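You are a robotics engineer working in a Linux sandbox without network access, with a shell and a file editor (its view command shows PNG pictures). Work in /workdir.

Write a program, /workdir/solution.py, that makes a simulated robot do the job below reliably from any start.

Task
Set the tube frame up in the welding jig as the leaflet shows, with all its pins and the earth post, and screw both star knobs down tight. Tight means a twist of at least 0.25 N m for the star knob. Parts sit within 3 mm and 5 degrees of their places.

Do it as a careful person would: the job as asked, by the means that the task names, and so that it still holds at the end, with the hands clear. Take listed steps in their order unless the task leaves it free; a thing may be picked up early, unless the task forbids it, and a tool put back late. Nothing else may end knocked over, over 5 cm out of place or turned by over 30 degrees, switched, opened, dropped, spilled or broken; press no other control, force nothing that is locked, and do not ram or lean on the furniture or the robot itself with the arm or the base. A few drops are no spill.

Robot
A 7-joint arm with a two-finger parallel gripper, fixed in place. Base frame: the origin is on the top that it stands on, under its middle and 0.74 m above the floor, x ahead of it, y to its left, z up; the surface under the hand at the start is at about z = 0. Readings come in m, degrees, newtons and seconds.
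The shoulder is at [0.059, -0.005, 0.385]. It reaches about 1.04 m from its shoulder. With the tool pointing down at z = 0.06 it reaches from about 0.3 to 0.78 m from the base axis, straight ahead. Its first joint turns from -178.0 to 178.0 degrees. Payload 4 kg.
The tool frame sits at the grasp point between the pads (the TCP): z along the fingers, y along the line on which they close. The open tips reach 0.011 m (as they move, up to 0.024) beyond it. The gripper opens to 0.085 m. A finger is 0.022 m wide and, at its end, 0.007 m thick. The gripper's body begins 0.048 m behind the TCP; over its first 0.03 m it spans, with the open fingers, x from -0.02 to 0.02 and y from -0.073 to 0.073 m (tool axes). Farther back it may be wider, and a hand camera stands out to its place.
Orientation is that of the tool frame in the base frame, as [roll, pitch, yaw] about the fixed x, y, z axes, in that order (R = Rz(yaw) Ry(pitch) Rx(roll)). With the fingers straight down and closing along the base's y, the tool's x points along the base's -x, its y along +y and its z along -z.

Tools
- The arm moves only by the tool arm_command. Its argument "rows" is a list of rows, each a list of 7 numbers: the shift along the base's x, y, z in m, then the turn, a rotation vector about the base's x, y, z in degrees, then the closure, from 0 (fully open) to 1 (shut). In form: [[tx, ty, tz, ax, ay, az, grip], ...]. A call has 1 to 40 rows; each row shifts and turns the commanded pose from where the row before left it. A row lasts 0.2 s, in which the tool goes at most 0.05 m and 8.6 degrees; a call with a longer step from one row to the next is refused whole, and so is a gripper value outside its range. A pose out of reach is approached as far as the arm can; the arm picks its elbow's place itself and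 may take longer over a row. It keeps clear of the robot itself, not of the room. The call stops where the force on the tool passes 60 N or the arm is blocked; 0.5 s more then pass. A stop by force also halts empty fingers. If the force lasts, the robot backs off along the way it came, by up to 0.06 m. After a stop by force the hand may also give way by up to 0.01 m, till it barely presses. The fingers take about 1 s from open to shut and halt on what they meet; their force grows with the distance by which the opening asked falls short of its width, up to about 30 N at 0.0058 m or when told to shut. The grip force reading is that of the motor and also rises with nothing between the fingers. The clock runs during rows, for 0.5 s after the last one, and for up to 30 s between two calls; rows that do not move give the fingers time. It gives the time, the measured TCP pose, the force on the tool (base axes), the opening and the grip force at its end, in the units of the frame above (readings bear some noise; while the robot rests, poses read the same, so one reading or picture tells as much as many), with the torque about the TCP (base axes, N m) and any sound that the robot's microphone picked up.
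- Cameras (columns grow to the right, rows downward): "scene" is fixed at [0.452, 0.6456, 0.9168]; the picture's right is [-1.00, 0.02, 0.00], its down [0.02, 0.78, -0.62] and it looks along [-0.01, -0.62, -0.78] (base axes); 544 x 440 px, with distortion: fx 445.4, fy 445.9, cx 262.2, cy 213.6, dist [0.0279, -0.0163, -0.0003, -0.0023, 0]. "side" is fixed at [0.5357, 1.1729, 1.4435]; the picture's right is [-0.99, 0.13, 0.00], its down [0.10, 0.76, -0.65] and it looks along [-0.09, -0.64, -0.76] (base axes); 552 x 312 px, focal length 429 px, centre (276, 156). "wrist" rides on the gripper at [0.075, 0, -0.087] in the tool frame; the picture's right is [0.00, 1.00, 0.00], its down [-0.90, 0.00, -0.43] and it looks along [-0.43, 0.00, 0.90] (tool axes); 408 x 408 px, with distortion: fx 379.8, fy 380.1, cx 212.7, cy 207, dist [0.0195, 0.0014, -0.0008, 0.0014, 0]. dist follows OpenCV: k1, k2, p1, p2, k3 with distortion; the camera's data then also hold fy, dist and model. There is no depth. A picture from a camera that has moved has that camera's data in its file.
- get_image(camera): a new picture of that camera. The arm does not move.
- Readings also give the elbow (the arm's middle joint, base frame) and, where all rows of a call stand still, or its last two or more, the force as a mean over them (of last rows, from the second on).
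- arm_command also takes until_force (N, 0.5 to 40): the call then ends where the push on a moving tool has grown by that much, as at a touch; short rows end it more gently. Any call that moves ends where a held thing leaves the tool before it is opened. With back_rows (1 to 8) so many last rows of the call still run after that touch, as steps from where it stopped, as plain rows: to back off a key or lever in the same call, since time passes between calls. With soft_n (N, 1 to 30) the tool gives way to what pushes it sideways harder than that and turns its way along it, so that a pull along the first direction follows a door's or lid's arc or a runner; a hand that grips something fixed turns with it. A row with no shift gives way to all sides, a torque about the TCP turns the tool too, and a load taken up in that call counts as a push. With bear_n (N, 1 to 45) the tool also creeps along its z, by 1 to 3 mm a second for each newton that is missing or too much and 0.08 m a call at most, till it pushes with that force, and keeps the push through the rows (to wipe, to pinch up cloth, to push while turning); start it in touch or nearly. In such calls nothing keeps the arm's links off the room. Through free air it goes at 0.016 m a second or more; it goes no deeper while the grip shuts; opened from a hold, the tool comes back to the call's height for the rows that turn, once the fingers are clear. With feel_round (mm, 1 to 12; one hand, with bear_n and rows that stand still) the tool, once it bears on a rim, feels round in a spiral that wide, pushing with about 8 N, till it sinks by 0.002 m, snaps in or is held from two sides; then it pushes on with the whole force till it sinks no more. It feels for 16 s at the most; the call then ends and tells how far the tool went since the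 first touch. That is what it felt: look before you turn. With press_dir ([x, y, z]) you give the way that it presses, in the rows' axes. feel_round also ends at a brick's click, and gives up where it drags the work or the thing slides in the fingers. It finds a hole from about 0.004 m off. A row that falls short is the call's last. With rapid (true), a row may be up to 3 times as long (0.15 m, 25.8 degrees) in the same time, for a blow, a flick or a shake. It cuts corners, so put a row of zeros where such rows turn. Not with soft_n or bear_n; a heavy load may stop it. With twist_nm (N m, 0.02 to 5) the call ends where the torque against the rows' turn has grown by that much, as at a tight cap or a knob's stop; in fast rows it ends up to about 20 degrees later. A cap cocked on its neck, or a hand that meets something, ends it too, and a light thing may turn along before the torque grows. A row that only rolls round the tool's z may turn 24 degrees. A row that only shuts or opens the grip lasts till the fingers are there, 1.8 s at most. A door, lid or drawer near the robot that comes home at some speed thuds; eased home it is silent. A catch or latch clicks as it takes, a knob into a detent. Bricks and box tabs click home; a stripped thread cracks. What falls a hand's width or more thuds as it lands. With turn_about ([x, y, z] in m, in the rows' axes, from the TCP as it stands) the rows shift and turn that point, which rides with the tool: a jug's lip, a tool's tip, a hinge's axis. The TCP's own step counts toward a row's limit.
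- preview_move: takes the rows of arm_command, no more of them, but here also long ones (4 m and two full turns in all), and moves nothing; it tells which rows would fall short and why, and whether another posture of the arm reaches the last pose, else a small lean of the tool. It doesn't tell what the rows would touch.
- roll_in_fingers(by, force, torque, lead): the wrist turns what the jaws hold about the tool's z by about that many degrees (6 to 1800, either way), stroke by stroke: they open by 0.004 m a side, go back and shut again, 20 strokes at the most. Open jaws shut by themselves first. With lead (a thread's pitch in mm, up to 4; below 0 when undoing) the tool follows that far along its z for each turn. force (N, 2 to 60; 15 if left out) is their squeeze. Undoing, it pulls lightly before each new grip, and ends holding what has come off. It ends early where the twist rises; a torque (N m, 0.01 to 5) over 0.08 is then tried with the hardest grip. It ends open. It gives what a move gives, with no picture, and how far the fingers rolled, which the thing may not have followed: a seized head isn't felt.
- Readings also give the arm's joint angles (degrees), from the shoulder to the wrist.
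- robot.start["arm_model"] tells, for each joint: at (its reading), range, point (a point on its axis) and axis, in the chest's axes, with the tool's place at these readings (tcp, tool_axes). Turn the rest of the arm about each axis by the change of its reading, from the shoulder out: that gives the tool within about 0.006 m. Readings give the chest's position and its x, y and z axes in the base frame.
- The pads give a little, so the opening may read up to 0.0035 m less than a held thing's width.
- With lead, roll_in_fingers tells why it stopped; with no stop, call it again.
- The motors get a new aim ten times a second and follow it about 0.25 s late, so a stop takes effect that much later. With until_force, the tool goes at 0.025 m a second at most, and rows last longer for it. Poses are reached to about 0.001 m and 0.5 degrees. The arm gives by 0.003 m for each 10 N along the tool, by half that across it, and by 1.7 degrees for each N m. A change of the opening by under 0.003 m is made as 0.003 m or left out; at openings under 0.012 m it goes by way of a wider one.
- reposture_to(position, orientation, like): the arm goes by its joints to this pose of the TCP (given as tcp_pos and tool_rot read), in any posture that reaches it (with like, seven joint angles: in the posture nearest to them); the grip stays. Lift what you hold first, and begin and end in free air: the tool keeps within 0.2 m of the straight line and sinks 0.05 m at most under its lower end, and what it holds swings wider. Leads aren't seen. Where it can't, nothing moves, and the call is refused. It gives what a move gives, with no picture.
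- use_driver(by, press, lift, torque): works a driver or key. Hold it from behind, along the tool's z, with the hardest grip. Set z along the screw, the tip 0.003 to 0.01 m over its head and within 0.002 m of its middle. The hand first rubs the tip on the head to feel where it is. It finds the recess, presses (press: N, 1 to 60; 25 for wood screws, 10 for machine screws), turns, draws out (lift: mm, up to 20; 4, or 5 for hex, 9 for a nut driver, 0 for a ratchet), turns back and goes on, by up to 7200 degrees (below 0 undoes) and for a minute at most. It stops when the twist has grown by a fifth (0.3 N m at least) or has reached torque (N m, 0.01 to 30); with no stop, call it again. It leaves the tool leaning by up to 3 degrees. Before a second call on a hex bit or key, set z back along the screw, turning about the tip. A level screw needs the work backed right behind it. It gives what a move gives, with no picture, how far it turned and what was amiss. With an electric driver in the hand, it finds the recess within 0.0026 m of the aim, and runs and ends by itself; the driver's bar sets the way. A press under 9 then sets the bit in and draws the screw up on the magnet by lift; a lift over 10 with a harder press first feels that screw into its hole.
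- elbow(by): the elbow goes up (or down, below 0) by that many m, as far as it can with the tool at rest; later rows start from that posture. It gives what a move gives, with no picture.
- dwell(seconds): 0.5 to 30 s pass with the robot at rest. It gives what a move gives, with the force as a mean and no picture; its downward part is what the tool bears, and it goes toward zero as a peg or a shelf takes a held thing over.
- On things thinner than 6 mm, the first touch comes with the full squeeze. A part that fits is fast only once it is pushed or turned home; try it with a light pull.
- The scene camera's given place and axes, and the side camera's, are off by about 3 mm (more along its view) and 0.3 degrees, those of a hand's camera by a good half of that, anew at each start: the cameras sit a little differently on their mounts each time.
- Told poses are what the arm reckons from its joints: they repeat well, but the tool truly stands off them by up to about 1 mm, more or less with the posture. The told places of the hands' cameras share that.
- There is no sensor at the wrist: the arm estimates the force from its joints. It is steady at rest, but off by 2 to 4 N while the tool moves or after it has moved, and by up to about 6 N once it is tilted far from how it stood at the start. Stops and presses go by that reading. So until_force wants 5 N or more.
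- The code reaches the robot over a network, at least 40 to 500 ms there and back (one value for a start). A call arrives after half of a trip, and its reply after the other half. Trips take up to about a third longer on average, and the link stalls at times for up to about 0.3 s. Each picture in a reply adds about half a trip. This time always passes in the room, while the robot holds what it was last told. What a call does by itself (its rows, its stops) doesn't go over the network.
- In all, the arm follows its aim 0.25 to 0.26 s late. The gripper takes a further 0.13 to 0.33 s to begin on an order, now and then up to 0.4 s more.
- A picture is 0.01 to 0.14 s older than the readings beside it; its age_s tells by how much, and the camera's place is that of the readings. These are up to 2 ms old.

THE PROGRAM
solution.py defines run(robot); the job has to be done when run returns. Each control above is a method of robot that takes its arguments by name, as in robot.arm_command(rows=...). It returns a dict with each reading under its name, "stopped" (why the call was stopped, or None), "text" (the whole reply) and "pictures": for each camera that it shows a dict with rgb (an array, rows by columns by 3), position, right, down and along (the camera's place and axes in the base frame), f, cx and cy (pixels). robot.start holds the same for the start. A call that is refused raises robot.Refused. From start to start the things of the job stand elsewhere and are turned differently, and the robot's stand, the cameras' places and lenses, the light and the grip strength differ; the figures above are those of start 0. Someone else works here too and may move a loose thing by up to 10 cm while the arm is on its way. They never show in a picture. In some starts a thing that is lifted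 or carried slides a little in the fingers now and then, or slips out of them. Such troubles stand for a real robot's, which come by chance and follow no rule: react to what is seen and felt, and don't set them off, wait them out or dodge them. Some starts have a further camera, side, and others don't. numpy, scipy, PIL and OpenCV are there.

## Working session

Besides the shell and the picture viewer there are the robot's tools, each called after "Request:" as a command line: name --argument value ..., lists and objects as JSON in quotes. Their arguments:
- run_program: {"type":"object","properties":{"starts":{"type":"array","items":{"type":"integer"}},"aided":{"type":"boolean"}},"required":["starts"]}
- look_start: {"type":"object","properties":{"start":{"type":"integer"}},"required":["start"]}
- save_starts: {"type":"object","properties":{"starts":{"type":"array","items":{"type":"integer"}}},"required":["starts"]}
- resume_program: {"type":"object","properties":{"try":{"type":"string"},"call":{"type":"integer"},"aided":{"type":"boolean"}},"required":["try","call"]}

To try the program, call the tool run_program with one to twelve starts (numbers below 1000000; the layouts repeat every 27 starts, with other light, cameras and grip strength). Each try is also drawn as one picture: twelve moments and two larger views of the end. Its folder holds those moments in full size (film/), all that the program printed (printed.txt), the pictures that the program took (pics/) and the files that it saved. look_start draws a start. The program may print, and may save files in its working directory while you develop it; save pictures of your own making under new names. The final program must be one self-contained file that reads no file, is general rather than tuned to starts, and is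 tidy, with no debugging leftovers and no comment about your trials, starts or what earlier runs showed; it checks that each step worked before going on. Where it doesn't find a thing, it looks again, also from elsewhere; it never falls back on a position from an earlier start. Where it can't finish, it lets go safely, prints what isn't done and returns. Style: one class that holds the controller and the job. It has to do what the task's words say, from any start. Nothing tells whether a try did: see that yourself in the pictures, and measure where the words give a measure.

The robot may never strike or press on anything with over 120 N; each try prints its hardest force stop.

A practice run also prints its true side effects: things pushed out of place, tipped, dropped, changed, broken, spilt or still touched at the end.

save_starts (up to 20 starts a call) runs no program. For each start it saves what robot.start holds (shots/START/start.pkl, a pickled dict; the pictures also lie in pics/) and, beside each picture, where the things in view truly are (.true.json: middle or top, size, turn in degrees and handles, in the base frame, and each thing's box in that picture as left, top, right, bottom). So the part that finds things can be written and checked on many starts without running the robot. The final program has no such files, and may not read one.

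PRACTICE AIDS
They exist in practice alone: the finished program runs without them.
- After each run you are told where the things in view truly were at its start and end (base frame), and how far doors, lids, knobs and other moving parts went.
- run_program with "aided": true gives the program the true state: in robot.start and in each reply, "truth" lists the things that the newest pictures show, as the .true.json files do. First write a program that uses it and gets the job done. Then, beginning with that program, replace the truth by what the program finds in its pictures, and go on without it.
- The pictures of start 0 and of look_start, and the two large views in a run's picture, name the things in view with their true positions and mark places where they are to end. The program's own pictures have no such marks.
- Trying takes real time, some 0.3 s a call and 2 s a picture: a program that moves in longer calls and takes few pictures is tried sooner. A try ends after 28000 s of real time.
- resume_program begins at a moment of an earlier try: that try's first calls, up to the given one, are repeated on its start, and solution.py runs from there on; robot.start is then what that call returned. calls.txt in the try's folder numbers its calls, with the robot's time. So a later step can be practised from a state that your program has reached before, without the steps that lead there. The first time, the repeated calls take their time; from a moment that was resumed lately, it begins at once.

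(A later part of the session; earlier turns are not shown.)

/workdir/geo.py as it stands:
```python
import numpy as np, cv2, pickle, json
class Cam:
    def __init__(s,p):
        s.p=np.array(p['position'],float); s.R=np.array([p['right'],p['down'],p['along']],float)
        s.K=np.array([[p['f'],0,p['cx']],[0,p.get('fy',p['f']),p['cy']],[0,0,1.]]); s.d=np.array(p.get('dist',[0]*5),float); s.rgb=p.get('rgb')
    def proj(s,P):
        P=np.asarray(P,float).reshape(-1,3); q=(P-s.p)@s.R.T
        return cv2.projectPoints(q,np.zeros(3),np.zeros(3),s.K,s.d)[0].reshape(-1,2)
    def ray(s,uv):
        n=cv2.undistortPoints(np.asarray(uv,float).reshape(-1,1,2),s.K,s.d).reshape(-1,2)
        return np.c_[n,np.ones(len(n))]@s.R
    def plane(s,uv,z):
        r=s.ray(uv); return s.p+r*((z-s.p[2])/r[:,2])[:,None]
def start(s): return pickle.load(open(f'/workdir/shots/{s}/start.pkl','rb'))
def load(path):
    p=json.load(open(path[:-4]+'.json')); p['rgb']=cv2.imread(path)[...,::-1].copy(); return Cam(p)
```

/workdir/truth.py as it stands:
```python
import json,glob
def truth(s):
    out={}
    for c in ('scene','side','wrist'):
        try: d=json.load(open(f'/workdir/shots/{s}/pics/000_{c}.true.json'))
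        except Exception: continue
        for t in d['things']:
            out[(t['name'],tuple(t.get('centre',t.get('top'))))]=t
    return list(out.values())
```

```bash
cd /workdir; cat src/f_find.py
```

```text
    # ------------------------------------------------------------------ finding things

    @staticmethod
    def tints(view):
        """For each pixel: log ratios of blue to red and of green to red, and the red itself."""
        red, green, blue = np.moveaxis(cv2.GaussianBlur(view.rgb, (0, 0), 0.6) + 8, -1, 0)
        return np.stack([np.log(blue / red), np.log(green / red), red], -1)

    def table_pixels(self, view, solids):
        """Which pixels of a view show the table's plane, with no finger or solid before it."""
        height, width = view.open.shape
        pixels = np.stack(np.meshgrid(np.arange(0.5, width, 2), np.arange(0.5, height, 2)), -1)
        points = self.cast(view, pixels, self.level + 0.001)
        bare = self.on_table(points) & ~self.hidden(points, view.camera[:3, 3], solids)
        bare = cv2.resize(bare.reshape(pixels.shape[:2]).astype(np.uint8), (width, height))
        return (cv2.erode(bare, np.ones((3, 3))) & view.open).astype(np.float32)

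    def learn_wood(self, views):
        solids = self.obstacles()
        tints = np.vstack([self.tints(view)[self.table_pixels(view, solids) > 0] for view in views])
        self.wood = np.median(tints[tints[:, 0] < np.percentile(tints[:, 0], 80)], 0)

    def classify(self, view):
        """For each pixel, from 0 to 1: how far it is neutral, blue, copper, and anything but wood."""
        if view.classes is None:
            cool, green, red = np.moveaxis(self.tints(view) - self.wood * (1, 1, 0), -1, 0)
            wood = (np.abs(cool) < 0.15) & (view.open > 0)
            shade = red / (np.median(red[wood]) if wood.mean() > 0.03 else self.wood[2])

            blue, copper = ramp(cool, 0.85, 1.15), ramp(-green, 0.13, 0.25)
            neutral = np.maximum(ramp(cool, 0.13, 0.33), ramp(shade, 0.4, 0.3)) * (1 - blue)
            view.classes = np.float32([neutral, blue, copper, np.max([neutral, blue, copper], 0)])
        return view.classes

    def section(self, views, masks, points, colour):
        """The views' evidence for a colour at points in space, from -1 (against) to 1."""
        total, weights = 0, 0
        for view, mask in zip(views, masks):
            pixels, rays = self.project(view, points), view.camera[:3, 3] - points
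            weight = self.sample(mask, pixels) * unit(rays)[..., 2] ** 8 * (0.4 / norm(rays)) ** 2
            total = total + weight * (2 * self.sample(self.classify(view)[colour], pixels) - 1)
            weights = weights + weight
        return ((total - 0.003) / (weights + 0.01)).astype(np.float32)

    @staticmethod
    def resting(kind, attitude):
        """A thing's pose in a level frame on the surface under its middle."""
        angle, top = ATTITUDES[kind][attitude][:2]
        if kind in BLOCKS:
            return pose((0, 0, top * MM / 2), roll=angle) @ pose((0, 0, -BLOCKS[kind][2] / 2))
        radii, heights = PROFILES[kind].T
        turned = pose(pitch=angle) @ pose((0, 0, -heights[-1] / 2))
        lowest = carry(turned, np.outer(heights, UP))[:, 2] - np.minimum(radii, STAR_STAND) * abs(turned[2, 0])
        return shifted(turned, -UP * lowest.min())

    def template(self, kind, attitude, yaw, step):
        """A kernel that is positive on what shows of a thing from above and negative round it."""
        half = np.array(ATTITUDES[kind][attitude][2:]) * MM
        cells = math.ceil((norm(half) + 6 * step) / step)
        points = np.stack(np.meshgrid(*[np.arange(-cells, cells + 1) * step] * 2), -1)
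        x, y = np.moveaxis(points @ pose(yaw=yaw)[:2, :2], -1, 0)
        beside, beyond = np.abs(y) - half[1], np.abs(x) - half[0]
        if kind == "rack":
            beside = beyond = norm(np.stack([x, y], -1)[:, :, None] - RACK_HOLES).min(-1) - HOLE_RADIUS + step
        elif kind in MITRED and attitude == "upright":
            beyond = (beyond + half[1] - y) / math.sqrt(2)
        elif half[0] == half[1]:
            beside = beyond = np.hypot(x, y) - half[0]
        outside = np.maximum(beside, beyond)
        band = (outside > 1.5 * step) & (outside < 5 * step)
        inside, ends = outside < 0, band & (beside < 0)
        rim = band / band.sum()
        if ends.any():
            rim = (rim + ends / ends.sum()) / 2
        return ((inside / inside.sum() - rim) / 2).astype(np.float32)

    def sightings(self, kind, views, masks, centre, span, count):
        """Likely poses of a kind of thing on the table near a place, with scores, the best first."""
        step, found = 0.002, []
        for attitude, (_, top, length, width) in ATTITUDES[kind].items():
            if kind in PROFILES:
                turns = range(0, 1 if length == width else 180, 15)
            else:
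                turns = range(0, 360 if kind in MITRED and attitude == "upright" else 180, 3)
            points = self.grid(centre, -np.array(span), span, step, self.level + top * MM)
            evidence = self.section(views, masks, points, COLOURS.get(kind, NEUTRAL))
            best, best_turn = np.full(evidence.shape, -9, np.float32), np.zeros(evidence.shape)
            for turn in turns:
                score = cv2.filter2D(evidence, -1, self.template(kind, attitude, turn, step),
                                     borderType=cv2.BORDER_CONSTANT)
                best_turn[score > best] = turn
                best = np.maximum(best, score)
            peaks = (best == cv2.dilate(best, np.ones((11, 11)))) & (best > 0.3)
            for index in np.argsort(-best[peaks])[:count]:
                base = pose(points[peaks][index] - UP * top * MM, bearing(centre[:, 0]) + best_turn[peaks][index])
                found.append(self.settle(kind, attitude, base, views))
                found[-1].score += best[peaks][index]
        return sorted(found, key=lambda sighting: -sighting.score)

    def settle(self, kind, attitude, base, views, along=0.006):
        """Fits a thing that rests on a frame to the views that show it, searching so far along it."""
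        solids = self.furniture()
        views = [view for view in views if self.in_sight(view, carry(base, self.skin(kind)), solids).any()]
        toppled, best = attitude in TOPPLED and kind in PROFILES, None
        for turn, spin in itertools.product((0, 180)[:1 + toppled], np.arange(4 if kind == "knob" else 1) * 90 / LOBES):
            rest = self.resting(kind, attitude) @ pose(yaw=spin)
            expected = base @ pose(yaw=turn) @ rest
            frame = self.best_shift(kind, expected, views, (along, 0.006), 0.0012, solids)
            frame = self.fit(kind, frame, views, leeway(5, 5, 0, 0, 0, 8, invert(rest)), solids, expected=expected)
            edges = self.likeness(kind, frame, views, solids)[0]
            if best is None or edges > best.score:
                best = new_thing(kind, frame @ pose(yaw=-spin * toppled), attitude, 0.0015, edges)
        return best

    def rival(self, thing, views):
        """The best fit of a part that rests otherwise at much the same place, or None."""
        ways = []
        if thing.kind in MITRED:
            ways = [("upright", 180), ("upright", 0), ("lying", 0), ("inverted", 0)]
        elif thing.kind in PROFILES:
            ways = [(attitude, turn) for attitude in ATTITUDES[thing.kind]
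                    for turn in range(0, 180 if attitude in TOPPLED else 1, 20)]
        fits = [self.settle(thing.kind, attitude, self.base_of(thing) @ pose(yaw=turn), views)
                for attitude, turn in ways if (attitude, turn) != (thing.attitude, 0)]
        fits = [fit for fit in fits if not any(self.overlap(fit, other) for other in self.things if other is not thing)]
        return max(fits, key=lambda other: other.score, default=None)

    def find_leaflet(self, views):
        """The leaflet's easel, by the white margin of its board, or None."""
        def margin(inset):
            foot, top = EASEL[[5, 4]] + np.outer((inset, -inset), unit(EASEL[4] - EASEL[5]))
            corners = np.c_[np.array([-1, 1, 1, -1]) * (EASEL_WIDTH / 2 - inset), [foot, foot, top, top]]
            return np.vstack([np.linspace(a, b, 8, False) for a, b in zip(corners, np.roll(corners, -1, 0))])

        wood = self.wood[2] * math.exp(self.wood[0])
        papers = [np.float32((view.rgb[..., 2] / wood - 1.2).clip(0, 0.5) * 2 * view.open) for view in views]
        cells = self.grid(self.jig.pose, (-0.9, -0.7), (0.9, 0.7), 0.03, self.level).reshape(-1, 3)
        frames = np.array([pose(cell, bearing(cell - self.shoulder) - 90 + turn)
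                           for cell in cells[self.on_table(cells)] for turn in range(-45, 46, 15)])
        for width, spread in ((0.03, 30), (0.014, 12), (0.004, 8)):
            def merit(trials):
                return (self.agreement(trials, margin(width), views, papers)
                        - self.agreement(trials, margin(-width), views, papers))

            frames = self.climb(merit, frames, (spread, spread, 0, 0, 0, spread / 4))
        frame = self.fit("leaflet", frames[0], views, leeway(5, 5, 0, 0, 0, 2), self.stand())
        edges = self.likeness("leaflet", frame, views, self.stand())[0]
        return new_thing("leaflet", frame, doubt=0.002, score=edges) if edges > 0.3 else None

    def overlap(self, thing, other):
        """Whether two things would take up the same room."""
        if norm(thing.pose[:3, 3] - other.pose[:3, 3]) > 0.4:
            return False
        for a, b in ((thing, other), (other, thing)):
            skin = self.skin(a.kind)
            core = carry(a.pose, np.vstack([skin, (skin + skin.mean(0)) / 2]))
            if self.distance(core[None], np.zeros(len(core)), self.solids(b.kind, b.pose), False).min() < -0.003:
                return True
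        return False

    def seat_in_rack(self, thing, views):
        """Refits a pin or post that was seen over one of the rack's holes as standing in it."""
        for rack in [other for other in self.things if other.kind == "rack"]:
            holes = carry(rack.pose, np.c_[RACK_HOLES, np.full(len(RACK_HOLES), BLOCKS["rack"][2] - SHANK)])
            apart = norm((holes - thing.pose[:3, 3])[:, :2])
            if thing.kind in SHANKED and thing.attitude != "lying" and apart.min() < 0.008:
                blob = thing.score - self.likeness(thing.kind, thing.pose, views, self.furniture())[0]
                seated = self.settle(thing.kind, "upright", pose(holes[np.argmin(apart)]), views)
                seated.score, seated.racked = seated.score + blob, True
                return seated
        return thing

    def middle(self, thing):
        return carry(thing.pose, self.skin(thing.kind).mean(0))

    def alike(self, thing, others, within):
        """How many of some other things are of a thing's kind and rest as it does, near its place."""
        return sum((other.kind, other.attitude) == (thing.kind, thing.attitude)
                   and norm(self.middle(other) - self.middle(thing)) < within for other in others)

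    def distrust(self, thing):
        """What a sighting's score loses for each time that such a part could not be picked up there."""
        return 0.1 * self.alike(thing, self.letdowns, 0.01)

    def take_stock(self, views, wanted, near=None, within=None):
        """Finds up to so many things of each kind on the table, apart from those already known."""
        if near is None:
            centre, span = self.jig.pose, np.abs(self.table[[3, 4], 3] + self.table[[3, 4], :3] @ self.jig.pose[:3, 3]) + 0.06
        else:
            centre, span = pose(near), np.full(2, within)
        masks = [self.table_pixels(view, self.furniture()) for view in views]
        found = [self.seat_in_rack(sighting, views) for kind, count in wanted.items()
                 for sighting in self.sightings(kind, views, masks, centre, span, count + 3)]
        for thing in found:
            thing.score -= self.distrust(thing)
        taken = []
        for thing in sorted(found, key=lambda sighting: -sighting.score):
            others = [other for other in self.things + taken if not (thing.racked and other.kind == "rack")]
            room_for_more = sum(other.kind == thing.kind for other in taken) < wanted[thing.kind]
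            sure = thing.score > (1.15 if thing.kind in BLOCKS else 0.75 if thing.kind == "post" else 0.95)
            if sure and room_for_more and not any(self.overlap(thing, other) for other in others):
                taken.append(thing)
        return taken

    def novelty(self, view, colour):
        """For each pixel, from -1 to 1: how far it shows a colour that nothing known accounts for.

        On the bare table the colour tells that; elsewhere it takes a change since an earlier view.
        """
        shown, sure = self.classify(view)[colour], self.table_pixels(view, self.obstacles((), False))
        if view.before is not None:
            pixels = np.stack(np.meshgrid(*[np.arange(size) for size in sure.shape[::-1]]), -1)
            pixels = self.project(view.before, self.cast(view, pixels, self.jig.pose[2, 3])).reshape(pixels.shape)
            now, then = [np.log(cv2.GaussianBlur(rgb, (0, 0), 0.8) + 12) for rgb in (view.rgb, self.sample(view.before.rgb, pixels))]
            now -= np.median(now - then, axis=(0, 1))
            near = np.ones((3, 3))
            change = np.maximum(now - cv2.dilate(then, near), (cv2.erode(then, near) - now) / 2.5).max(-1)
            shown = np.minimum(shown, np.maximum(sure, ramp(change, 0.05, 0.2)))
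            moved = [solid for things, others in itertools.permutations((self.things, view.before.things))
                     for thing in things if thing.kind in PARTS and not self.alike(thing, others, 0.004)
                     for solid in self.solids(thing.kind, thing.pose)]
            old = self.table_pixels(view, moved)
            sure = np.maximum(sure, old * cv2.erode(self.sample(view.before.open, pixels), near))
        return np.float32((2 * shown - 1) * sure)

    def top_view(self, kind, attitude):
        """Points on what shows of a resting part from above, and points round that."""
        top, length, width = np.array(ATTITUDES[kind][attitude][1:]) * MM
        if length == width:
            rim = np.array([heading(angle) for angle in range(0, 360, 30)])
        else:
            rim = np.array([(x, y, 0) for x in np.linspace(-1, 1, 9) for y in (-1, 0, 1) if y or abs(x) == 1])
        inside = rim * (length - 0.004, width - 0.003, 0)
        return np.vstack([inside, inside * (0.9, 0.1, 0)]) + UP * top, rim * (length + 0.008, width + 0.008, 0) + UP * top

    def stray_merit(self, kind, attitude, views, images):
        """A measure for a part's resting frames: on the news in the images, level, and borne by something."""
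        inside, outside = self.top_view(kind, attitude)
        skin = carry(self.resting(kind, attitude), self.skin(kind))
        skin, solids = skin[::1 + len(skin) // 50], self.obstacles((), False)

        def merit(bases):
            looks = self.agreement(bases, inside, views, images) - self.agreement(bases, outside, views, images) / 2
            room = self.distance(placed(bases, skin), np.zeros(len(skin)), solids)
            on_jig = placed(invert(self.jig.pose) @ bases, skin)
            in_hole = (norm((on_jig[..., :2] + 0.025) % 0.05 - 0.025) < 0.01) & (on_jig[..., 2] > -SHANK - 0.002)
            room = np.where(in_hole & (room < 0) & (on_jig[..., 2] < 0), 0.005, room).min(1)
            amiss = np.maximum(30 * (-0.001 - room), 15 * (room - 0.002)).clip(0)
            return looks / len(views) - amiss - 0.3 * norm(bases[:, 2, :2])

        return merit

    def fit_stray(self, kind, attitude, spots, merit, views):
        """The best fit of a part that rests anyhow, with its top on one of some spots."""
        rest, (length, width) = self.resting(kind, attitude), ATTITUDES[kind][attitude][2:]
        turns = Rotation.from_euler("xyz", self.dice.normal(size=(len(spots), 3)) * (4, 7, 999), degrees=True)
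        places = spots - turns.apply(self.dice.choice(self.top_view(kind, attitude)[0], len(spots)))
        seed = self.climb(merit, twisted(np.c_[places, turns.as_rotvec()]), (4 + length / 6, 4, 5, 4, 6, 4 + 400 / length))[0]
        turns = (0,) if length == width else (0, 180) if kind in BLOCKS else range(0, 180, 15)
        fits = [self.settle(kind, attitude, seed @ pose(yaw=turn), views, 0.006 + length * MM / 12) for turn in turns]
        fits, solids = sorted(fits, key=lambda thing: -thing.score)[:3], self.furniture()
        for thing in fits:
            spin = invert(rest) @ invert(self.base_of(thing)) @ thing.pose

            def both(bases):
                return 0.3 * merit(bases) + self.likeness(kind, bases @ rest @ spin, views, solids, like=thing.pose)

            for size in (1, 0.4):
                base = self.climb(both, self.base_of(thing)[None], np.array([3, 2, 3, 7, 100 / length + 1, 100 / length]) * size)[0]
                thing.pose = self.fit(kind, base @ rest, views, leeway(2, 2, 1, 2, 2, 4, invert(rest)), solids)
            thing.score = 0.3 * merit(self.base_of(thing)[None])[0] + self.likeness(kind, thing.pose, views)[0]
            thing.score -= self.distrust(thing)
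            thing.astray = True
        return max(fits, key=lambda thing: thing.score)

    def find_stray(self, kind, views, close=()):
        """The likeliest part of a kind that has come to lie anywhere in some views, or None.

        Close views add their edges to the fit.
        """
        images, found = [self.novelty(view, COLOURS.get(kind, NEUTRAL)) for view in views], []
        news = [np.argwhere(cv2.erode(image, np.ones((5, 5))) > 0)[:, ::-1] for image in images]
        spots = [self.cast(view, self.dice.choice(pixels, 100), self.level + height)
                 for view, pixels in zip(views, news) if len(pixels) for height in np.arange(0.012, 0.14, 0.004)]
        spots = np.reshape(spots, (-1, 3))
        if len(spots):
            votes = sum(self.sample(image, self.project(view, spots)[None])[0] for view, image in zip(views, images))
            spots = spots[votes > 0.5]
        while len(spots) > 20 and len(found) < 3:
            fits = [self.fit_stray(kind, attitude, self.dice.choice(spots, 2500), self.stray_merit(kind, attitude, views, images),
                                   [*views, *close]) for attitude in ATTITUDES[kind]]
            found.append(max(fits, key=lambda thing: thing.score))
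            spots = spots[self.distance(spots[None], np.zeros(len(spots)), self.solids(kind, found[-1].pose), False)[0] > 0.012]
        return max(found, key=lambda thing: thing.score, default=None)

    def close_in(self, kind, views):
        """A part that has come to lie anywhere in some views, fitted to two close looks as well; or None."""
        rough, close = self.find_stray(kind, views), []
        if rough is None or rough.score < 0.4:
            return None
        middle, distance = carry(self.base_of(rough), UP * 0.012), 0.21 + ATTITUDES[kind]["upright"][2] * MM
        self.things.append(rough)
        for _ in range(2):
            close += self.look_round([self.vantages(middle, distance, (22, 12, 32), [rough], close)])
        self.forget(rough)
        return self.unrolled(self.find_stray(kind, views, close) or rough)

    def unrolled(self, thing):
        """Takes a lying round part, or a long one that stands on its edge, as level crosswise: so it is gripped."""
        base, rest = self.base_of(thing), self.resting(thing.kind, thing.attitude)
        roll, axis = bearing(base[2, [2, 1]]), pose(carry(rest, self.skin(thing.kind)).mean(0))
        if abs(roll) > 20 if thing.kind in BLOCKS else thing.attitude in TOPPLED:
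            thing.pose = base @ axis @ pose(roll=-roll) @ invert(axis) @ rest
        return thing

    def forget(self, thing):
        self.things = [other for other in self.things if other is not thing]

    def revisit(self, stations):
        """New views from where some earlier ones were taken."""
        views = []
        for station in stations:
            for view in self.look_round([[station.tool]]):
                view.before = station
                views.append(view)
        return views

    def search(self, place, jig_views):
        """Looks for the missing parts: on the jig, from the survey's stations round a place, then from new ones."""
        stations = sorted(self.stations, key=lambda view: norm(self.cast(view, view.centre, self.level)[0] - place))
        guesses = []
        for views in filter(None, itertools.chain([jig_views], (self.revisit([station]) for station in stations))):
            for sighting in self.take_stock(views, self.missing(PARTS)):
                if sighting.kind in self.missing(PARTS):
                    self.look_again(sighting.pose[:3, 3])
            for kind in self.missing(PARTS):
                while kind in self.missing(PARTS) and (guess := self.close_in(kind, views)):
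                    if guess.score < 0.65:
                        guesses.append(guess)
                        break
                    self.things.append(guess)
            if not self.missing(PARTS):
                return
        self.review(self.look_round(self.survey_poses((), self.dice.uniform(0.36, 0.47))))
        for guess in sorted(guesses, key=lambda thing: -thing.score):
            if guess.kind in self.missing(PARTS):
                self.things.append(guess)

    def look_round(self, poses):
        views = []
        for tools in poses:
            try:
                views.append(self.look_from(tools))
            except Setback:
                continue
        return views

    def find_jig(self):
        """Looks for the jig in front of the robot, then to either side."""
        views = []
        for side in (0, 35, -35, 70, -70):
            target = self.shoulder * (1, 1, 0) + heading(side) * 0.3
            views += self.look_round([[self.camera_at(target, 0.48, side, 12)]])
            found = self.spot_jig(views) if views else None
            if found is not None:
                self.jig = new_thing("jig", found)
                return views
        raise Setback("the jig was not found")

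    def survey(self):
        """Finds the jig, the table, the leaflet, the rack and the parts."""
        views = self.find_jig()
        scene = self.make_view(self.robot.start["pictures"]["scene"], False)
        self.table = self.find_table([scene] + views)
        behind = new_thing("unseen", shifted(self.jig.pose, -UP * JIG_SIZE[2]))
        self.things = [self.jig, behind]
        views += self.look_round(self.survey_poses(views))
        self.things = [self.jig]
        self.calibrate(views)
        self.learn_wood(views)
        self.things.append(self.find_leaflet(views) or behind)
        middle = self.jig.pose[:3, 3]
        out = bearing(middle - self.shoulder)
        slanted = self.look_round([[self.camera_at(middle + heading(out) * 0.04, 0.26, out + side + more, 27)
                                    for more in (0, -side / 4)] for side in (110, 0, -110)])
        views += slanted
        self.calibrate(views)
        self.things += self.take_stock(views, {"rack": 1})
        self.things += self.take_stock(views, PARTS)
        plate = self.grid(self.jig.pose, -JIG_SIZE / 2, JIG_SIZE / 2, 0.024, middle[2])
        for _ in range(2):
            tools = self.vantages(middle, 0.43, (22, 28, 14), unlike=self.references)[:16]
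            unseen = [round(1 - self.in_sight(self.foresee(tool), plate).mean(), 2) for tool in tools]
            self.references.append(self.look_from([tools[index] for index in np.argsort(unseen, kind="stable")]))
        self.stations = views
        for view in self.stations + self.references:
            view.things = list(self.things)

    def relocate(self, thing, view):
        """Refits a part to a close view. Tells whether it lies as it was thought to.

        A part that was just found anew at a place in doubt gets the benefit of that doubt.
        """
        before, base, skin = thing.pose, self.base_of(thing), self.skin(thing.kind)
        thing.looks += 1
        if thing.looks > 4:
            raise Setback("it looks different each time")
        seen = self.settle(thing.kind, thing.attitude, base, [view])
        rival = self.rival(thing, [view])
        if rival and rival.score > max(seen.score + 0.03, 0.3):
            thing.pose, thing.attitude = rival.pose, rival.attitude
            return False
        if seen.score < (0.42 if thing.kind in BLOCKS else 0.26):
            if not thing.astray and not self.alike(thing, self.letdowns, 0.004):
                raise Setback("it is no longer where it was")
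            return True
        if thing.kind in PROFILES and thing.attitude not in TOPPLED:
            spin = bearing((invert(before) @ seen.pose)[:, 0])
            seen.pose = seen.pose @ pose(yaw=wrap(spin * LOBES) / LOBES * (thing.kind == "knob") - spin)
        thing.pose, thing.doubt = seen.pose, 0.0005
        return norm(carry(thing.pose, skin) - carry(before, skin)).max() < 0.004

    def missing(self, counts):
        """How many things of each kind are not accounted for."""
        known = [thing.kind for thing in self.things + [self.held] if thing]
        return {kind: count - known.count(kind) for kind, count in counts.items() if count > known.count(kind)}

    def review(self, views):
        """Replaces what is known of the loose things in full view by what the views show."""
        solids = self.furniture()

        def shown(thing):
            top = carry(thing.pose, self.skin(thing.kind)) * (1, 1, 0) + UP * (self.level + 0.025)
            return any(self.in_sight(view, top, solids).all() for view in views)

        self.things = [thing for thing in self.things
                       if thing.seat or thing.astray or thing.kind not in (*PARTS, "rack") or not shown(thing)]
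        for counts in ({"rack": 1}, PARTS):
            self.things += self.take_stock(views, self.missing(counts))

    def look_again(self, place):
        """Looks down on a place from two directions and updates what is known of the things there."""
        target, views = np.array([*place[:2], self.level + 0.02]), []
        for distance in (0.44, 0.36, 0.3):
            if len(views) < 2:
                views += self.look_round([self.vantages(target, distance, without=self.things, unlike=views)])
        self.review(views)
        return views
```

```bash
cd /workdir; cat off.py ev.sh sh.sh; ./ev.sh 032_start34 200 | tail -20; ./ev.sh 032_start42 200 | tail -20
```

```text
import importlib, numpy as np, cv2, pickle, json, glob
from lib import *
import lib
from geo import start
from truth import truth
np.set_printoptions(precision=4,suppress=True,linewidth=200)
class Fake:
    class Refused(Exception): pass
    def __init__(s,k): s.start=start(k)
def setter(k): return JigSetter(Fake(k))
J=json.load(open('/workdir/jigs.json'))
def staged(s):
    j=setter(s); x,y,t=J[str(s)]; jig=pose((x,y,0.04),t)
    j.jig=Record(kind='jig',pose=jig,doubt=0.); j.things=[j.jig]
    j.table=j.box((-0.64,-0.415,-1),(0.64,0.455,2),jig)
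    j.reading=dict(j.reading)
    def repose(tool,q): j.reading['joint angles']=q; j.aim=j.tool=tool; j.hops+=1; return True
    j.repose=repose; j.hops=0
    return j
def surveyed(path,cal=True):
    import re
    k=int(re.search(r'start(\d+)',path).group(1))%27
    j=setter(k); d=pickle.load(open(f'/workdir/runs/{path}/survey.pkl','rb'))
    j.told_mount=d['mount']; j.jig=Record(kind='jig',pose=d['jig'],doubt=0.); j.things=[j.jig]; j.table=d['table']
    for v in d['views']+d['fixed']:
        v.rgb=v.rgb.astype(np.float32); v.slopes=v.classes=None; v.open=j.finger_mask(v)
    if cal: j.calibrate(d['views']); j.learn_wood(d['views'])
    return j,d['views'],d['fixed'],k
def draw(j,v,items,sc=2,crop=None,held=False):
    im=cv2.resize(v.rgb[...,::-1].astype(np.uint8),None,fx=sc,fy=sc,interpolation=cv2.INTER_CUBIC)
    for kind,f in items:
        p,_=j.shown_edges(v,kind,f,(),held)
        for u in j.project(v,carry(f,p)):
            cv2.circle(im,tuple(np.round((u*sc+(sc-1)/2)*4).astype(int)),2,(0,255,0),-1,cv2.LINE_AA,2)
    if crop is not None:
        u=j.project(v,np.array(crop[0])); r=int(crop[1]*sc)
        im=cv2.getRectSubPix(im,(2*r,2*r),(float(np.clip(u[0]*sc,0,im.shape[1]-1)),float(np.clip(u[1]*sc,0,im.shape[0]-1))))
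    return im
def pic(j,path,gap=0.0852):
    p=json.load(open(path[:-4]+'.json')); p['rgb']=cv2.imread(path)[...,::-1].copy(); j.gap=gap
    return j.make_view(p,'wrist' in path)
def stocked(path):
    j,V,F,k=surveyed(path,False); d=pickle.load(open(f'/workdir/runs/{path}/survey.pkl','rb'))
    j.things=d['things']; j.jig=j.things[0]; j.mount_error=d['error']; j.wood=d['wood']; j.calibrated=True; j.level=j.jig.pose[2,3]-JIG_SIZE[2]
    j.reading=dict(j.reading); j.hops=0
    def repose(tool,q): j.reading['joint angles']=q; j.aim=j.tool=tool; j.hops+=1; return True
    j.repose=repose
    return j,V,F,k
def loadview(run,n):
    v=pickle.load(open(f'/workdir/runs/{run}/view{n:03d}.pkl','rb')); v.rgb=v.rgb.astype(np.float32); v.slopes=v.classes=None; return v
def loadck(run,n):
    import re
    j=JigSetter.__new__(JigSetter); st,seats,i,c=pickle.load(open(f'/workdir/runs/{run}/ck{n:02d}.pkl','rb')); vars(j).update(st); j.jig.seat=None; j.known={}; j.picks={}
    for t in j.things: t.astray=getattr(t,'astray',False)
    return j,seats
def tw(T): t = twist_of(T); return np.r_[t[:3] * 1000, np.degrees(t[3:])]
def top(j,size=460,c=(0.35,0.1),span=1.3):
    im=np.full((size,size,3),255,np.uint8)
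    px=lambda p:np.round(np.c_[size/2-(p[:,1]-c[1])*size/span,size/2-(p[:,0]-c[0])*size/span]).astype(np.int32)
    for t in j.things:
        if t.kind=='unseen': continue
        cv2.polylines(im,[cv2.convexHull(px(carry(t.pose,j.skin(t.kind))))],True,(0,0,0) if t.seat is None else (0,150,0),1)
    return im

def restock(run):
    """checkpoint 0 with the survey's views evaluated anew"""
    j,seats=loadck(run,0); L=open(f'/workdir/runs/{run}/log.txt').read(); n0=int(L.split('=== SEAT 0')[1].split('call')[1].split()[0])
    V=[loadview(run,n) for n in sorted(int(f[-7:-4]) for f in glob.glob(f'/workdir/runs/{run}/view*.pkl')) if n<=n0]
    for v in V: v.camera=v.tool@j.mount; v.open=j.finger_mask(v)
    j.things=[j.jig]; j.things.append(j.find_leaflet(V))
    j.things+=j.take_stock(V,{'rack':1}); j.things+=j.take_stock(V,PARTS)
    return j,seats,V

class Loader(pickle.Unpickler):
    def persistent_load(s, p):
        return None if p == 'none' else pickle.load(open('/workdir/runs/%s/view%03d.pkl' % p, 'rb')).rgb.astype(np.float32)
def loadst(run, n):
    j = JigSetter.__new__(JigSetter); state, step, i = Loader(open('/workdir/runs/%s/st%03d.pkl' % (run, n), 'rb')).load()
    vars(j).update(state); j.known, j.picks = {}, {}
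    for v in j.stations + j.references: v.slopes = v.classes = None
    vars(j).setdefault('letdowns',[])
    for t in j.things: vars(t).setdefault('looks',0)
    for t in j.seats: vars(t).setdefault('turned',0)
    return j, j.seats[i]
def sts(run): return sorted(int(f.split('/st')[-1][:-4]) for f in glob.glob(f'/workdir/runs/{run}/st*.pkl'))
def sheet(ims,c=4,size=None,name='a'):
    ims=[cv2.resize(i,(size,size)) if size else i for i in ims]
    while len(ims)%c: ims.append(ims[0]*0)
    cv2.imwrite(f'/workdir/v/{name}.png',np.vstack([np.hstack(ims[i:i+c]) for i in range(0,len(ims),c)]))
#!/bin/bash
grep -E "^(===|SAID|DROP)" runs/$1/log.txt | awk '/===/{s=$4; c=$NF; next} {printf "%s@%s %s | ", s, c, $0}' | sed -E 's/SAID [a-z]+: //g; s/the fingers met something on the way down/MET/g; s/the fingers did not get hold of it/MISS/g; s/[0-9@]+ it has slipped/~/g; s/it is no longer where it was/GONE/g; s/it does not lie in its place/NOTIN/g; s/it does not go into its place/NOGO/g; s/DROP ([a-z]+) [a-z]+ /D-\1/g; s/\. */,/g; s/  */ /g; s/\| ~/~/g' | cut -c1-${2:-1500}; echo
#!/bin/bash
# usage: sh.sh RUN FROMCALL TOCALL [width] : the events of a log between two calls
awk -v a=$2 -v b=$3 '/^ #[0-9]/{n=substr($1,2)+0} n>=a && n<=b' runs/$1/log.txt | grep -E "^(===|DROP|STRAY|STOCK \[.+\]|SEEN|SAID|PLAN|REVIEW|RELOC|SURVEY|HOLD|ENTER|SCREW|GLIDE|   REFUSED)|STOP" | sed -E "s/array//g; s/'//g; s/ +/ /g; s/-> \[[^]]*\] \[[^]]*\]//; s/the commanded pose is now the measured one//" | cut -c1-${4:-170}
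0@38 D-mid[ 67,-45,121,] ~ | 1@118 D-hover[-101,-100,92,] ~ | 2@145 D-lift[-291,206,89,] ~ | 3@189 D-mid[-204,165,105,] ~ | 7@316 no clear way to the place | 7@331 no clear way to the place | 7@331 no

1@57 D-mid[-201,-158,99,] ~ | 2@99 MISS | 2@118 D-peek[101,97,70,] ~ | 4@166 D-hover[98,-2,98,] ~ | 5@191 D-peek[154,0,71,] ~ | 6@218 no clear way to the place | 6@234 no clear way to the place | 6@26
```

```bash
cd /workdir; ./sh.sh 032_start34 290 400 220 | head -30; awk '/^ #[0-9]/{n=substr($1,2)+0} n>=314 && n<=333' runs/032_start34/log.txt | grep -v "^      e" | cut -c1-220 | head -50
```

```text
ENTER True
SEEN True felt pin [-100. 0.] [0.27 0.34 0. ] 0.68 
=== ADVANCE seat 7 pin [-150. 0.] call 298
PLAN 3.2s (pin, inverted, ([550.18, 404.88, 39.02]), spot, cost 16.2, tilt, 59, -31, open 42, hand, ([16.96, 0. , 8.81]), 1)
RELOC 0.7s True pin inverted [550.39 404.83 39.02] yaw 90.0 like 0.50
HOLD [-0.43 -0.02 -0.13 0.01 -2.04 0.01] like 0.53
=== ADVANCE seat 7 pin [-150. 0.] call 316
PLAN 1.8s (pin, lying, ([349.79, 486.69, 12.02]), spot, cost 6.0, tilt, -24, 66, open 42, hand, ([-25.19, -0. , 29.57]), 1)
RELOC 0.7s True pin lying [349.75 486.59 12.02] yaw -120.8 like 0.50
 REFUSED reposture_to it found no way there; nothing moved [91.66893589348149, 54.863269069021925, -0.012052942069601613, 115.6241112834258, -81.77781304748284, -64.28301637396393, 10.310959522436917]
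GLIDE True [135. 82. 70. 117. -37. 5. -57.] [ 92. 55. -0. 116. -82. -64. 10.]
SAID pin: no clear way to the place
=== RECOVER seat 7 pin [-150. 0.] call 331
SAID pin: no clear way to the place
=== RECOVER seat 7 pin [-150. 0.] call 331
SAID pin: no clear way to the place
=== RECOVER seat 7 pin [-150. 0.] call 331
SAID pin: no clear way to the place
=== RECOVER seat 7 pin [-150. 0.] call 331
SAID pin: no clear way to the place
SAID Giving up: the pin did not get to its place.
 #332 t832 arm_com {until_force: 8, d: [0.0, 0.0, -191.2, 0.0, 0.0, 0.0, 1.0]}  F [ 1.7 -0.6 3.5] gap 23.7 Tz 0.46 STOP stopped in row 34: the force on the tool changed by as much as was asked; the commanded pose now lie
SAID Not done: pin at [-150. 0.] mm is not in place; long at [ 0. 75.] mm is not in place; long at [ 0. -75.] mm is not in place; short at [125. 0.] mm is not in place; short at [-125. 0.] mm is not in place; cross at [7
SAID real 1210 calls 334
 #314 t760 arm_com {'until_force': 8, 'd': [-0.1, -0.2, -44.0, 1.7, -1.0, 0.0, 1.0]} -> [345.1 478.1  28.8] [-179.9   29.4   59.3] F [-1.2  0.2  2.9] gap 23.7 Tz 0.09   
 #315 t761 arm_com {'d': [0.0, 0.0, 0.0, 0.0, 0.0, 0.0, 0.62]} -> [345.  477.9  28.8] [-179.9   29.3   59.3] F [-0.8  0.9 -0.4] gap 31.4 Tz 0.10   
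 #316 t763 arm_com {'d': [0.0, 0.0, 85.0, 0.0, 0.0, 0.0, 0.62]} -> [344.9 477.9 111.8] [-179.9   29.2   59.3] F [-1.7  2.2 -0.8] gap 31.4 Tz 0.04   
=== ADVANCE seat 7 pin [-150.    0.] call 316
PLAN 1.8s ('pin', 'lying', array([349.79, 486.69,  12.02]), 'spot', 'cost 6.0', 'tilt', -24, 66, 'open 42', 'hand', array([-25.19,  -0.  ,  29.57]), 1)
 #317 t766 arm_com {'d': [0.0, 0.0, 0.0, 0.0, 0.0, 0.0, 0.51]} -> [344.9 477.9 111.5] [-179.9   29.3   59.3] F [-1.7  2.2 -1. ] gap 41.4 Tz 0.02   
 #318 t768 repostu {} -> [343.6 478.6 182.1] [-179.9   29.2   59.3] F [-1.9  1.5  0.4] gap 41.4 Tz -0.03 q [ 59  72  -2  30   2 107  -1]  
 #319 t771 repostu {} -> [283.4 556.8 123.5] [-172.9   21.5    9.8] F [-2.7  0.5  0.1] gap 42.2 Tz -0.12 q [ 55  63  -6  60 -17  67 -42]  
 #320 t774 repostu {} -> [269.  566.6 111.4] [-176.6   27.1  -55.1] F [-1.   1.9  1. ] gap 41.4 Tz 0.01 q [ 51  53 -11  91 -35  26 -82]  
 #321 t776 repostu {} -> [314.2 426.5 106.8] [ 179.9   24.  -120.9] F [-0.2 -0.2  0. ] gap 41.4 Tz 0.04 q [  46   45  -18  121  -52  -15 -123]  
 #322 image
RELOC 0.7s True pin lying [349.75 486.59  12.02] yaw -120.8 like 0.50
 #323 t778 arm_com {'d': [5.5, 8.4, -22.8, 0.0, 0.0, 0.4, 0.51]} -> [320.5 435.   83.7] [ 180.    24.  -120.2] F [-0.7  0.   1.4] gap 41.4 Tz 0.16   
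 #324 t782 arm_com {'until_force': 8, 'd': [12.4, 21.1, -54.9, 0.0, 0.0, 0.0, 0.51]} -> [332.5 456.3  28.9] [ 180.    24.  -120.2] F [ 0.4 -0.3  1.5] gap 41.4 Tz 0.24   
 #325 t784 arm_com {'d': [0.0, 0.0, 0.0, 0.0, 0.0, 0.0, 1.0]} -> [332.5 456.3  29.1] [ 180.    24.  -120.2] F [ 0.5 -0.1  1.8] gap 23.7 Tz 0.27   
 #326 t786 arm_com {'d': [0.0, 0.0, 85.0, 0.0, 0.0, 0.0, 1.0]} -> [331.7 456.6 113.9] [ 180.    24.  -120.2] F [ 0.9  0.2 -0.4] gap 23.7 Tz 0.08   
   REFUSED reposture_to it found no way there; nothing moved [91.66893589348149, 54.863269069021925, -0.012052942069601613, 115.6241112834258, -81.77781304748284, -64.28301637396393, 10.310959522436917]
 #327 t788 arm_com {'d': [6.0, 8.5, -5.7, -9.3, -17.5, 21.7, 1.0]} -> [337.8 465.3 108.8] [-159.    19.8  -90.7] F [-0.2  0.8 -0.6] gap 23.7 Tz 0.10   
 #328 t790 arm_com {'d': [3.9, 3.9, 4.2, -13.1, -17.2, 20.6, 1.0]} -> [341.6 468.6 112.4] [-144.8    3.4  -67.2] F [ 1.3 -0.4 -0.2] gap 23.7 Tz 0.20   
 #329 t792 arm_com {'d': [-0.3, 0.7, 15.2, -16.6, -17.1, 19.0, 1.0]} -> [341.9 469.2 127.6] [-139.   -19.6  -48.6] F [ 1.3 -0.1  0.2] gap 23.7 Tz 0.15   
 #330 t795 arm_com {'d': [-6.1, -1.2, 26.6, -19.8, -17.0, 16.3, 1.0]} -> [335.1 469.  154.2] [-145.2  -45.2  -28.3] F [1.7 0.5 0.5] gap 23.7 Tz 0.20   
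 #331 t797 arm_com {'d': [-14.4, -2.5, 37.2, -22.1, -17.4, 13.0, 1.0]} -> [320.5 465.8 191.3] [-179.9  -66.3   14.2] F [1.6 1.5 1.1] gap 23.7 Tz -0.12   
GLIDE True [135.  82.  70. 117. -37.   5. -57.] [ 92.  55.  -0. 116. -82. -64.  10.]
SAID pin: no clear way to the place
=== RECOVER seat 7 pin [-150.    0.] call 331
SAID pin: no clear way to the place
=== RECOVER seat 7 pin [-150.    0.] call 331
SAID pin: no clear way to the place
=== RECOVER seat 7 pin [-150.    0.] call 331
SAID pin: no clear way to the place
=== RECOVER seat 7 pin [-150.    0.] call 331
SAID pin: no clear way to the place
SAID Giving up: the pin did not get to its place.
 #332 t832 arm_com {'until_force': 8, 'd': [0.0, 0.0, -191.2, 0.0, 0.0, 0.0, 1.0]} -> [321.  466.5  36.3] [179.9 -65.9  14.4] F [ 1.7 -0.6  3.5] gap 23.7 Tz 0.46  STOP stopped in row 34: the force on the tool changed by 
 #333 t834 arm_com {'d': [0.0, 0.0, 0.0, 0.0, 0.0, 0.0, 0.63]} -> [321.4 465.7  36.2] [179.9 -65.8  14.4] F [ 2.  -0.6  2.6] gap 31.4 Tz 0.38   
```

```bash
cd /workdir; cat src/d_view.py | sed -n 1,239p
```

```text
    # ------------------------------------------------------------------ pictures

    @staticmethod
    def told_camera(picture):
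        camera = pose(picture["position"])
        axes = np.array([picture["right"], picture["down"], picture["along"]]).T
        camera[:3, :3] = Rotation.from_matrix(axes).as_matrix()
        return camera

    def make_view(self, picture, on_hand):
        """A picture with its camera. A hand camera's view also keeps the tool's pose."""
        view = Record(rgb=np.asarray(picture["rgb"], np.float32), gap=self.gap, slopes=None, classes=None,
                      before=None, things=[],
                      tool=self.tool if on_hand else None,
                      camera=self.tool @ self.mount if on_hand else self.told_camera(picture),
                      focal=np.array([picture["f"], picture.get("fy", picture["f"])]),
                      centre=np.array([picture["cx"], picture["cy"]]),
                      dist=np.array(picture.get("dist", np.zeros(5)), float))
        view.open = self.finger_mask(view)
        return view

    def snap(self, camera="wrist"):
        picture = self.robot.get_image(camera=camera)["pictures"][camera]
        return self.make_view(picture, camera == "wrist")

    @staticmethod
    def project(view, points, camera=None):
        """Pixels of points; those outside the lens's field land far off the picture."""
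        local = carry(invert(view.camera if camera is None else camera), points)
        depth = np.maximum(local[..., 2], 1e-4)
        x, y = local[..., 0] / depth, local[..., 1] / depth
        k1, k2, p1, p2, k3 = view.dist
        r2 = np.minimum(x * x + y * y, 1.0)
        swell = 1 + r2 * (k1 + r2 * (k2 + r2 * k3))
        bent = np.stack([x * swell + 2 * p1 * x * y + p2 * (r2 + 2 * x * x),
                         y * swell + p1 * (r2 + 2 * y * y) + 2 * p2 * x * y], -1)
        return (bent * view.focal + view.centre).clip(-5000, 5000)

    @staticmethod
    def cast(view, pixels, height):
        """Where the rays through pixels meet a level plane."""
        matrix = np.array([[view.focal[0], 0, view.centre[0]], [0, view.focal[1], view.centre[1]],
                           [0, 0, 1]])
        flat = cv2.undistortPoints(np.asarray(pixels, float).reshape(-1, 1, 2), matrix, view.dist)
        rays = np.c_[flat[:, 0], np.ones(len(flat))] @ view.camera[:3, :3].T
        eye = view.camera[:3, 3]
        return eye + rays * ((height - eye[2]) / np.minimum(rays[:, 2], -1e-6))[:, None]

    @staticmethod
    def sample(image, pixels, outside=0.0):
        """An image's values at pixels, given as rows x columns x 2."""
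        pixels = pixels.astype(np.float32)
        return cv2.remap(image, pixels[..., 0], pixels[..., 1], cv2.INTER_LINEAR,
                         borderMode=cv2.BORDER_CONSTANT, borderValue=(outside,) * 4)

    @staticmethod
    def grid(frame, low, high, step, height):
        """A level grid of points, rows along a frame's y and columns along its x."""
        x, y = np.meshgrid(np.arange(low[0], high[0], step), np.arange(low[1], high[1], step))
        points = carry(frame, np.stack([x, y, np.zeros_like(x)], -1))
        points[..., 2] = height
        return points

    def camera_at(self, target, distance, side, slant):
        """The tool pose whose camera looks at a target, slanted from above towards a bearing.

        The camera's bracket points towards that bearing too.
        """
        camera = pose(target, side, slant) @ pose((0, 0, distance), yaw=-90, roll=180)
        return camera @ invert(self.mount)

    @staticmethod
    def hidden(points, eye, solids):
        """Which points a solid hides from an eye."""
        shut = np.zeros(len(points), bool)
        for solid in solids:
            at_eye = (solid[:, :3] @ eye + solid[:, 3])[:, None]
            at_point = solid[:, :3] @ points.T + solid[:, 3:]
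            if ((at_eye > 0) & (at_point > 0)).any(0).all():
                continue
            change = at_eye - at_point
            crossing = at_eye / np.where(np.abs(change) < 1e-12, 1e-12, change)
            enters = np.where(change > -1e-12, crossing, 0).max(0).clip(0, None)
            leaves = np.where(change > -1e-12, 1, crossing).min(0).clip(None, 1)
            shut |= enters < leaves
        return shut

    def finger_boxes(self, gap):
        """The two fingers as boxes in the tool frame, each by its lowest and highest corner."""
        boxes = np.array([((-11, 0, -38), (11, 7.5, 0)), ((-8, 0, -38), (8, 14, -6)),
                          ((-15, 0, -52), (15, 32, -38)), ((-20, -12, -70), (20, 32, -52))])
        boxes = boxes * MM + (0, gap / 2, self.tip_reach(gap))
        return np.sort(np.vstack([boxes, boxes * (1, -1, 1)]), 1)

    def finger_solids(self, view):
        return [self.box(low, high, view.tool) for low, high in self.finger_boxes(view.gap)]

    def finger_mask(self, view):
        """1 where a picture shows the room, 0 where it shows the robot's fingers."""
        mask = np.ones(view.rgb.shape[:2], np.uint8)
        if view.tool is None:
            return mask
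        for box in self.finger_boxes(view.gap):
            pixels = self.project(view, carry(view.tool, list(itertools.product(*box.T))))
            cv2.fillConvexPoly(mask, cv2.convexHull(np.round(pixels).astype(np.int32)), 0)
        return cv2.erode(mask, np.ones((9, 9) if self.calibrated else (19, 19)))

    def in_sight(self, view, points, solids=(), masked=True):
        """Which points a view shows."""
        shape, points = points.shape[:-1], points.reshape(-1, 3)
        pixels = np.round(self.project(view, points)).astype(int)
        seen = ((pixels > 2) & (pixels < np.array(view.open.shape[::-1]) - 3)).all(1)
        if masked:
            seen[seen] = view.open[pixels[seen, 1], pixels[seen, 0]] > 0
        if seen.any():
            seen[seen] = ~self.hidden(points[seen], view.camera[:3, 3], solids)
        return seen.reshape(shape)

    def foresee(self, tool):
        """The view that the open hand would have at a tool pose, without its picture."""
        return Record(**{**vars(self.first_view), "tool": tool, "camera": tool @ self.mount})

    def vantages(self, target, distance, slants=(0, 12, -12, 25, -25), without=(), unlike=()):
        """Tool poses for a look at a target, the handiest first; not from directions used before."""
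        options = list(itertools.product(range(0, 360, 20), slants))
        tools = np.array([self.camera_at(target, distance, *option) for option in options])
        fine = self.in_reach(tools)
        if fine.any():
            fine[fine] = self.clearance(tools[fine], self.moving_balls(), self.airspace()) > 0.022
        solids = self.obstacles(without, False)
        round_it = target + 0.012 * np.array([heading(angle) for angle in range(0, 360, 60)])
        found = []
        for tool, (_, slant) in zip(tools[fine], np.array(options)[fine]):
            eye = (tool @ self.mount)[:3, 3]
            _, costs = self.easiest(tool, self.reading["joint angles"])
            if len(costs):
                cost = costs[0] + 0.12 * abs(slant - slants[0]) + 8 * self.hidden(round_it, eye, solids).mean()
                for other in unlike:
                    apart = math.degrees(norm(unit(eye - target) - unit(other.camera[:3, 3] - target)))
                    cost += 0.3 * max(0, 32 - apart)
                found.append((cost, tool))
        return [tool for _, tool in sorted(found, key=lambda entry: entry[0])]

    def look_from(self, tools):
        """A picture from the first of these tool poses that the arm gets to."""
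        for tool in tools[:4]:
            try:
                self.travel(tool)
            except Setback:
                continue
            return self.snap()
        raise Setback("found no place to look from")

    # ------------------------------------------------------------------ the jig and the table

    def spot_jig(self, views):
        """The jig's rough pose from the pattern of its yellow rings, or None."""
        step = 0.002
        points = self.grid(np.eye(4), (-0.4, -0.9), (0.9, 0.9), step, JIG_SIZE[2])
        flats = [self.sample(view.rgb, self.project(view, points)) for view in views]
        radius = np.hypot(*np.mgrid[-13:14, -13:14]) * step

        def ringed(image):
            ring, round_it, hole = [cv2.filter2D(image, -1, (mask / mask.sum()).astype(np.float32))
                                    for mask in ((radius > 0.0105) & (radius < 0.0165),
                                                 (radius > 0.02) & (radius < 0.025), radius < 0.007)]
            return ring - np.maximum(round_it, hole)

        yellow = np.max([ringed(flat[..., :2].mean(-1) - flat[..., 2]) for flat in flats], 0)
        red = np.max([ringed(flat[..., 0] - flat[..., 1]) for flat in flats], 0)
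        peaks = (yellow == cv2.dilate(yellow, np.ones((15, 15)))) & (yellow > 12)
        rings = points[peaks][np.argsort(-yellow[peaks])[:12]]
        pattern = np.c_[np.vstack([OUTER_PINS, INNER_PINS]), np.zeros(8)]
        best, best_score = None, 5.0
        for (a, b), (c, d) in itertools.product(itertools.permutations(rings, 2),
                                                itertools.combinations(pattern, 2)):
            if abs(norm(b - a) - norm(d - c)) > 0.008 or norm(d - c) < 0.19:
                continue
            jig = pose((a + b) / 2, bearing(b - a) - bearing(d - c)) @ pose(-(c + d) / 2)
            misses = norm(carry(jig, pattern)[:, None] - rings).min(1)
            cell = (carry(jig, [*EARTH_HOLE, 0]) - points[0, 0])[:2] / step
            redness = self.sample(red, cell[None, None])[0, 0]
            score = np.exp(-(misses / 0.006) ** 2).sum() + min(redness, 50) / 100
            if redness > 8 and score > best_score:
                best, best_score = jig, score
        return best

    def find_table(self, views):
        """The table top as a solid, squared to the jig: all that has the colour of the wood round the jig."""
        step, low = 0.005, np.array([-1.1, -0.9])
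        points = self.grid(self.jig.pose, low, -low, step, 0.0)
        near = norm(points - self.jig.pose[:3, 3]) < 0.33
        wood = np.zeros(near.shape, np.uint8)
        for view in views:
            tints = self.sample(self.tints(view), self.project(view, points))[..., :2]
            warm = near & (tints[..., 0] < -0.18)
            if warm.sum() > 400:
                wood |= (np.abs(tints - np.median(tints[warm], 0)) < (0.15, 0.07)).all(-1)
        wood = cv2.morphologyEx(wood, cv2.MORPH_OPEN, np.ones((5, 5)))
        labels = cv2.connectedComponents(cv2.dilate(wood | near, np.ones((17, 17))))[1]
        rows, columns = np.nonzero(near | wood & (labels == labels[near][0]))
        first, last = np.percentile(np.c_[columns, rows], (0.3, 99.7), axis=0) * step + low
        return self.box((*first, -1), (*last, 2), self.jig.pose)

    def on_table(self, points, margin=0.0):
        return (points @ self.table[2:6, :3].T + self.table[2:6, 3]).max(-1) < -margin

    def survey_poses(self, known=(), distance=0.46, slants=(0, 12, -12, 25, -25)):
        """Tool poses from which the hand camera sees what the known views leave of the table."""
        step = 0.02
        cells = self.grid(self.jig.pose, (-1.1, -0.9), (1.1, 0.9), step, 0.025)
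        solids = self.furniture()
        wanted = self.on_table(cells, 0.02) & (norm(cells - self.shoulder * (1, 1, 0)) < 1.0)
        covers = self.distance(cells.reshape(1, -1, 3) + UP * 0.01, np.zeros(cells.size // 3), solids)
        wanted &= covers.reshape(wanted.shape) > 0.005

        def strike(view):
            rays = unit(view.camera[:3, 3] - cells)
            wanted[self.in_sight(view, cells, solids) & (rays[..., 2] > 0.8)] = False

        for view in known:
            strike(view)
        found = []
        disc = cv2.getStructuringElement(cv2.MORPH_ELLIPSE, (19, 19)).astype(np.float32)
        for _ in range(24):
            gain = cv2.filter2D(wanted.astype(np.float32), -1, disc, borderType=cv2.BORDER_CONSTANT)
            if gain.max() < 9:
                break
            near = wanted & (norm(cells - cells.reshape(-1, 3)[np.argmax(gain)]) < 0.19)
            tools = self.vantages(cells[near].mean(0), distance, slants, self.things)
            before = wanted.sum()
            if tools:
                strike(self.foresee(tools[0]))
            if before - wanted.sum() >= 6:
                found.append(tools[:4])
            else:
                wanted &= ~near
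        return sorted(found, key=lambda tools: bearing(tools[0][:3, 3] - self.shoulder))
```

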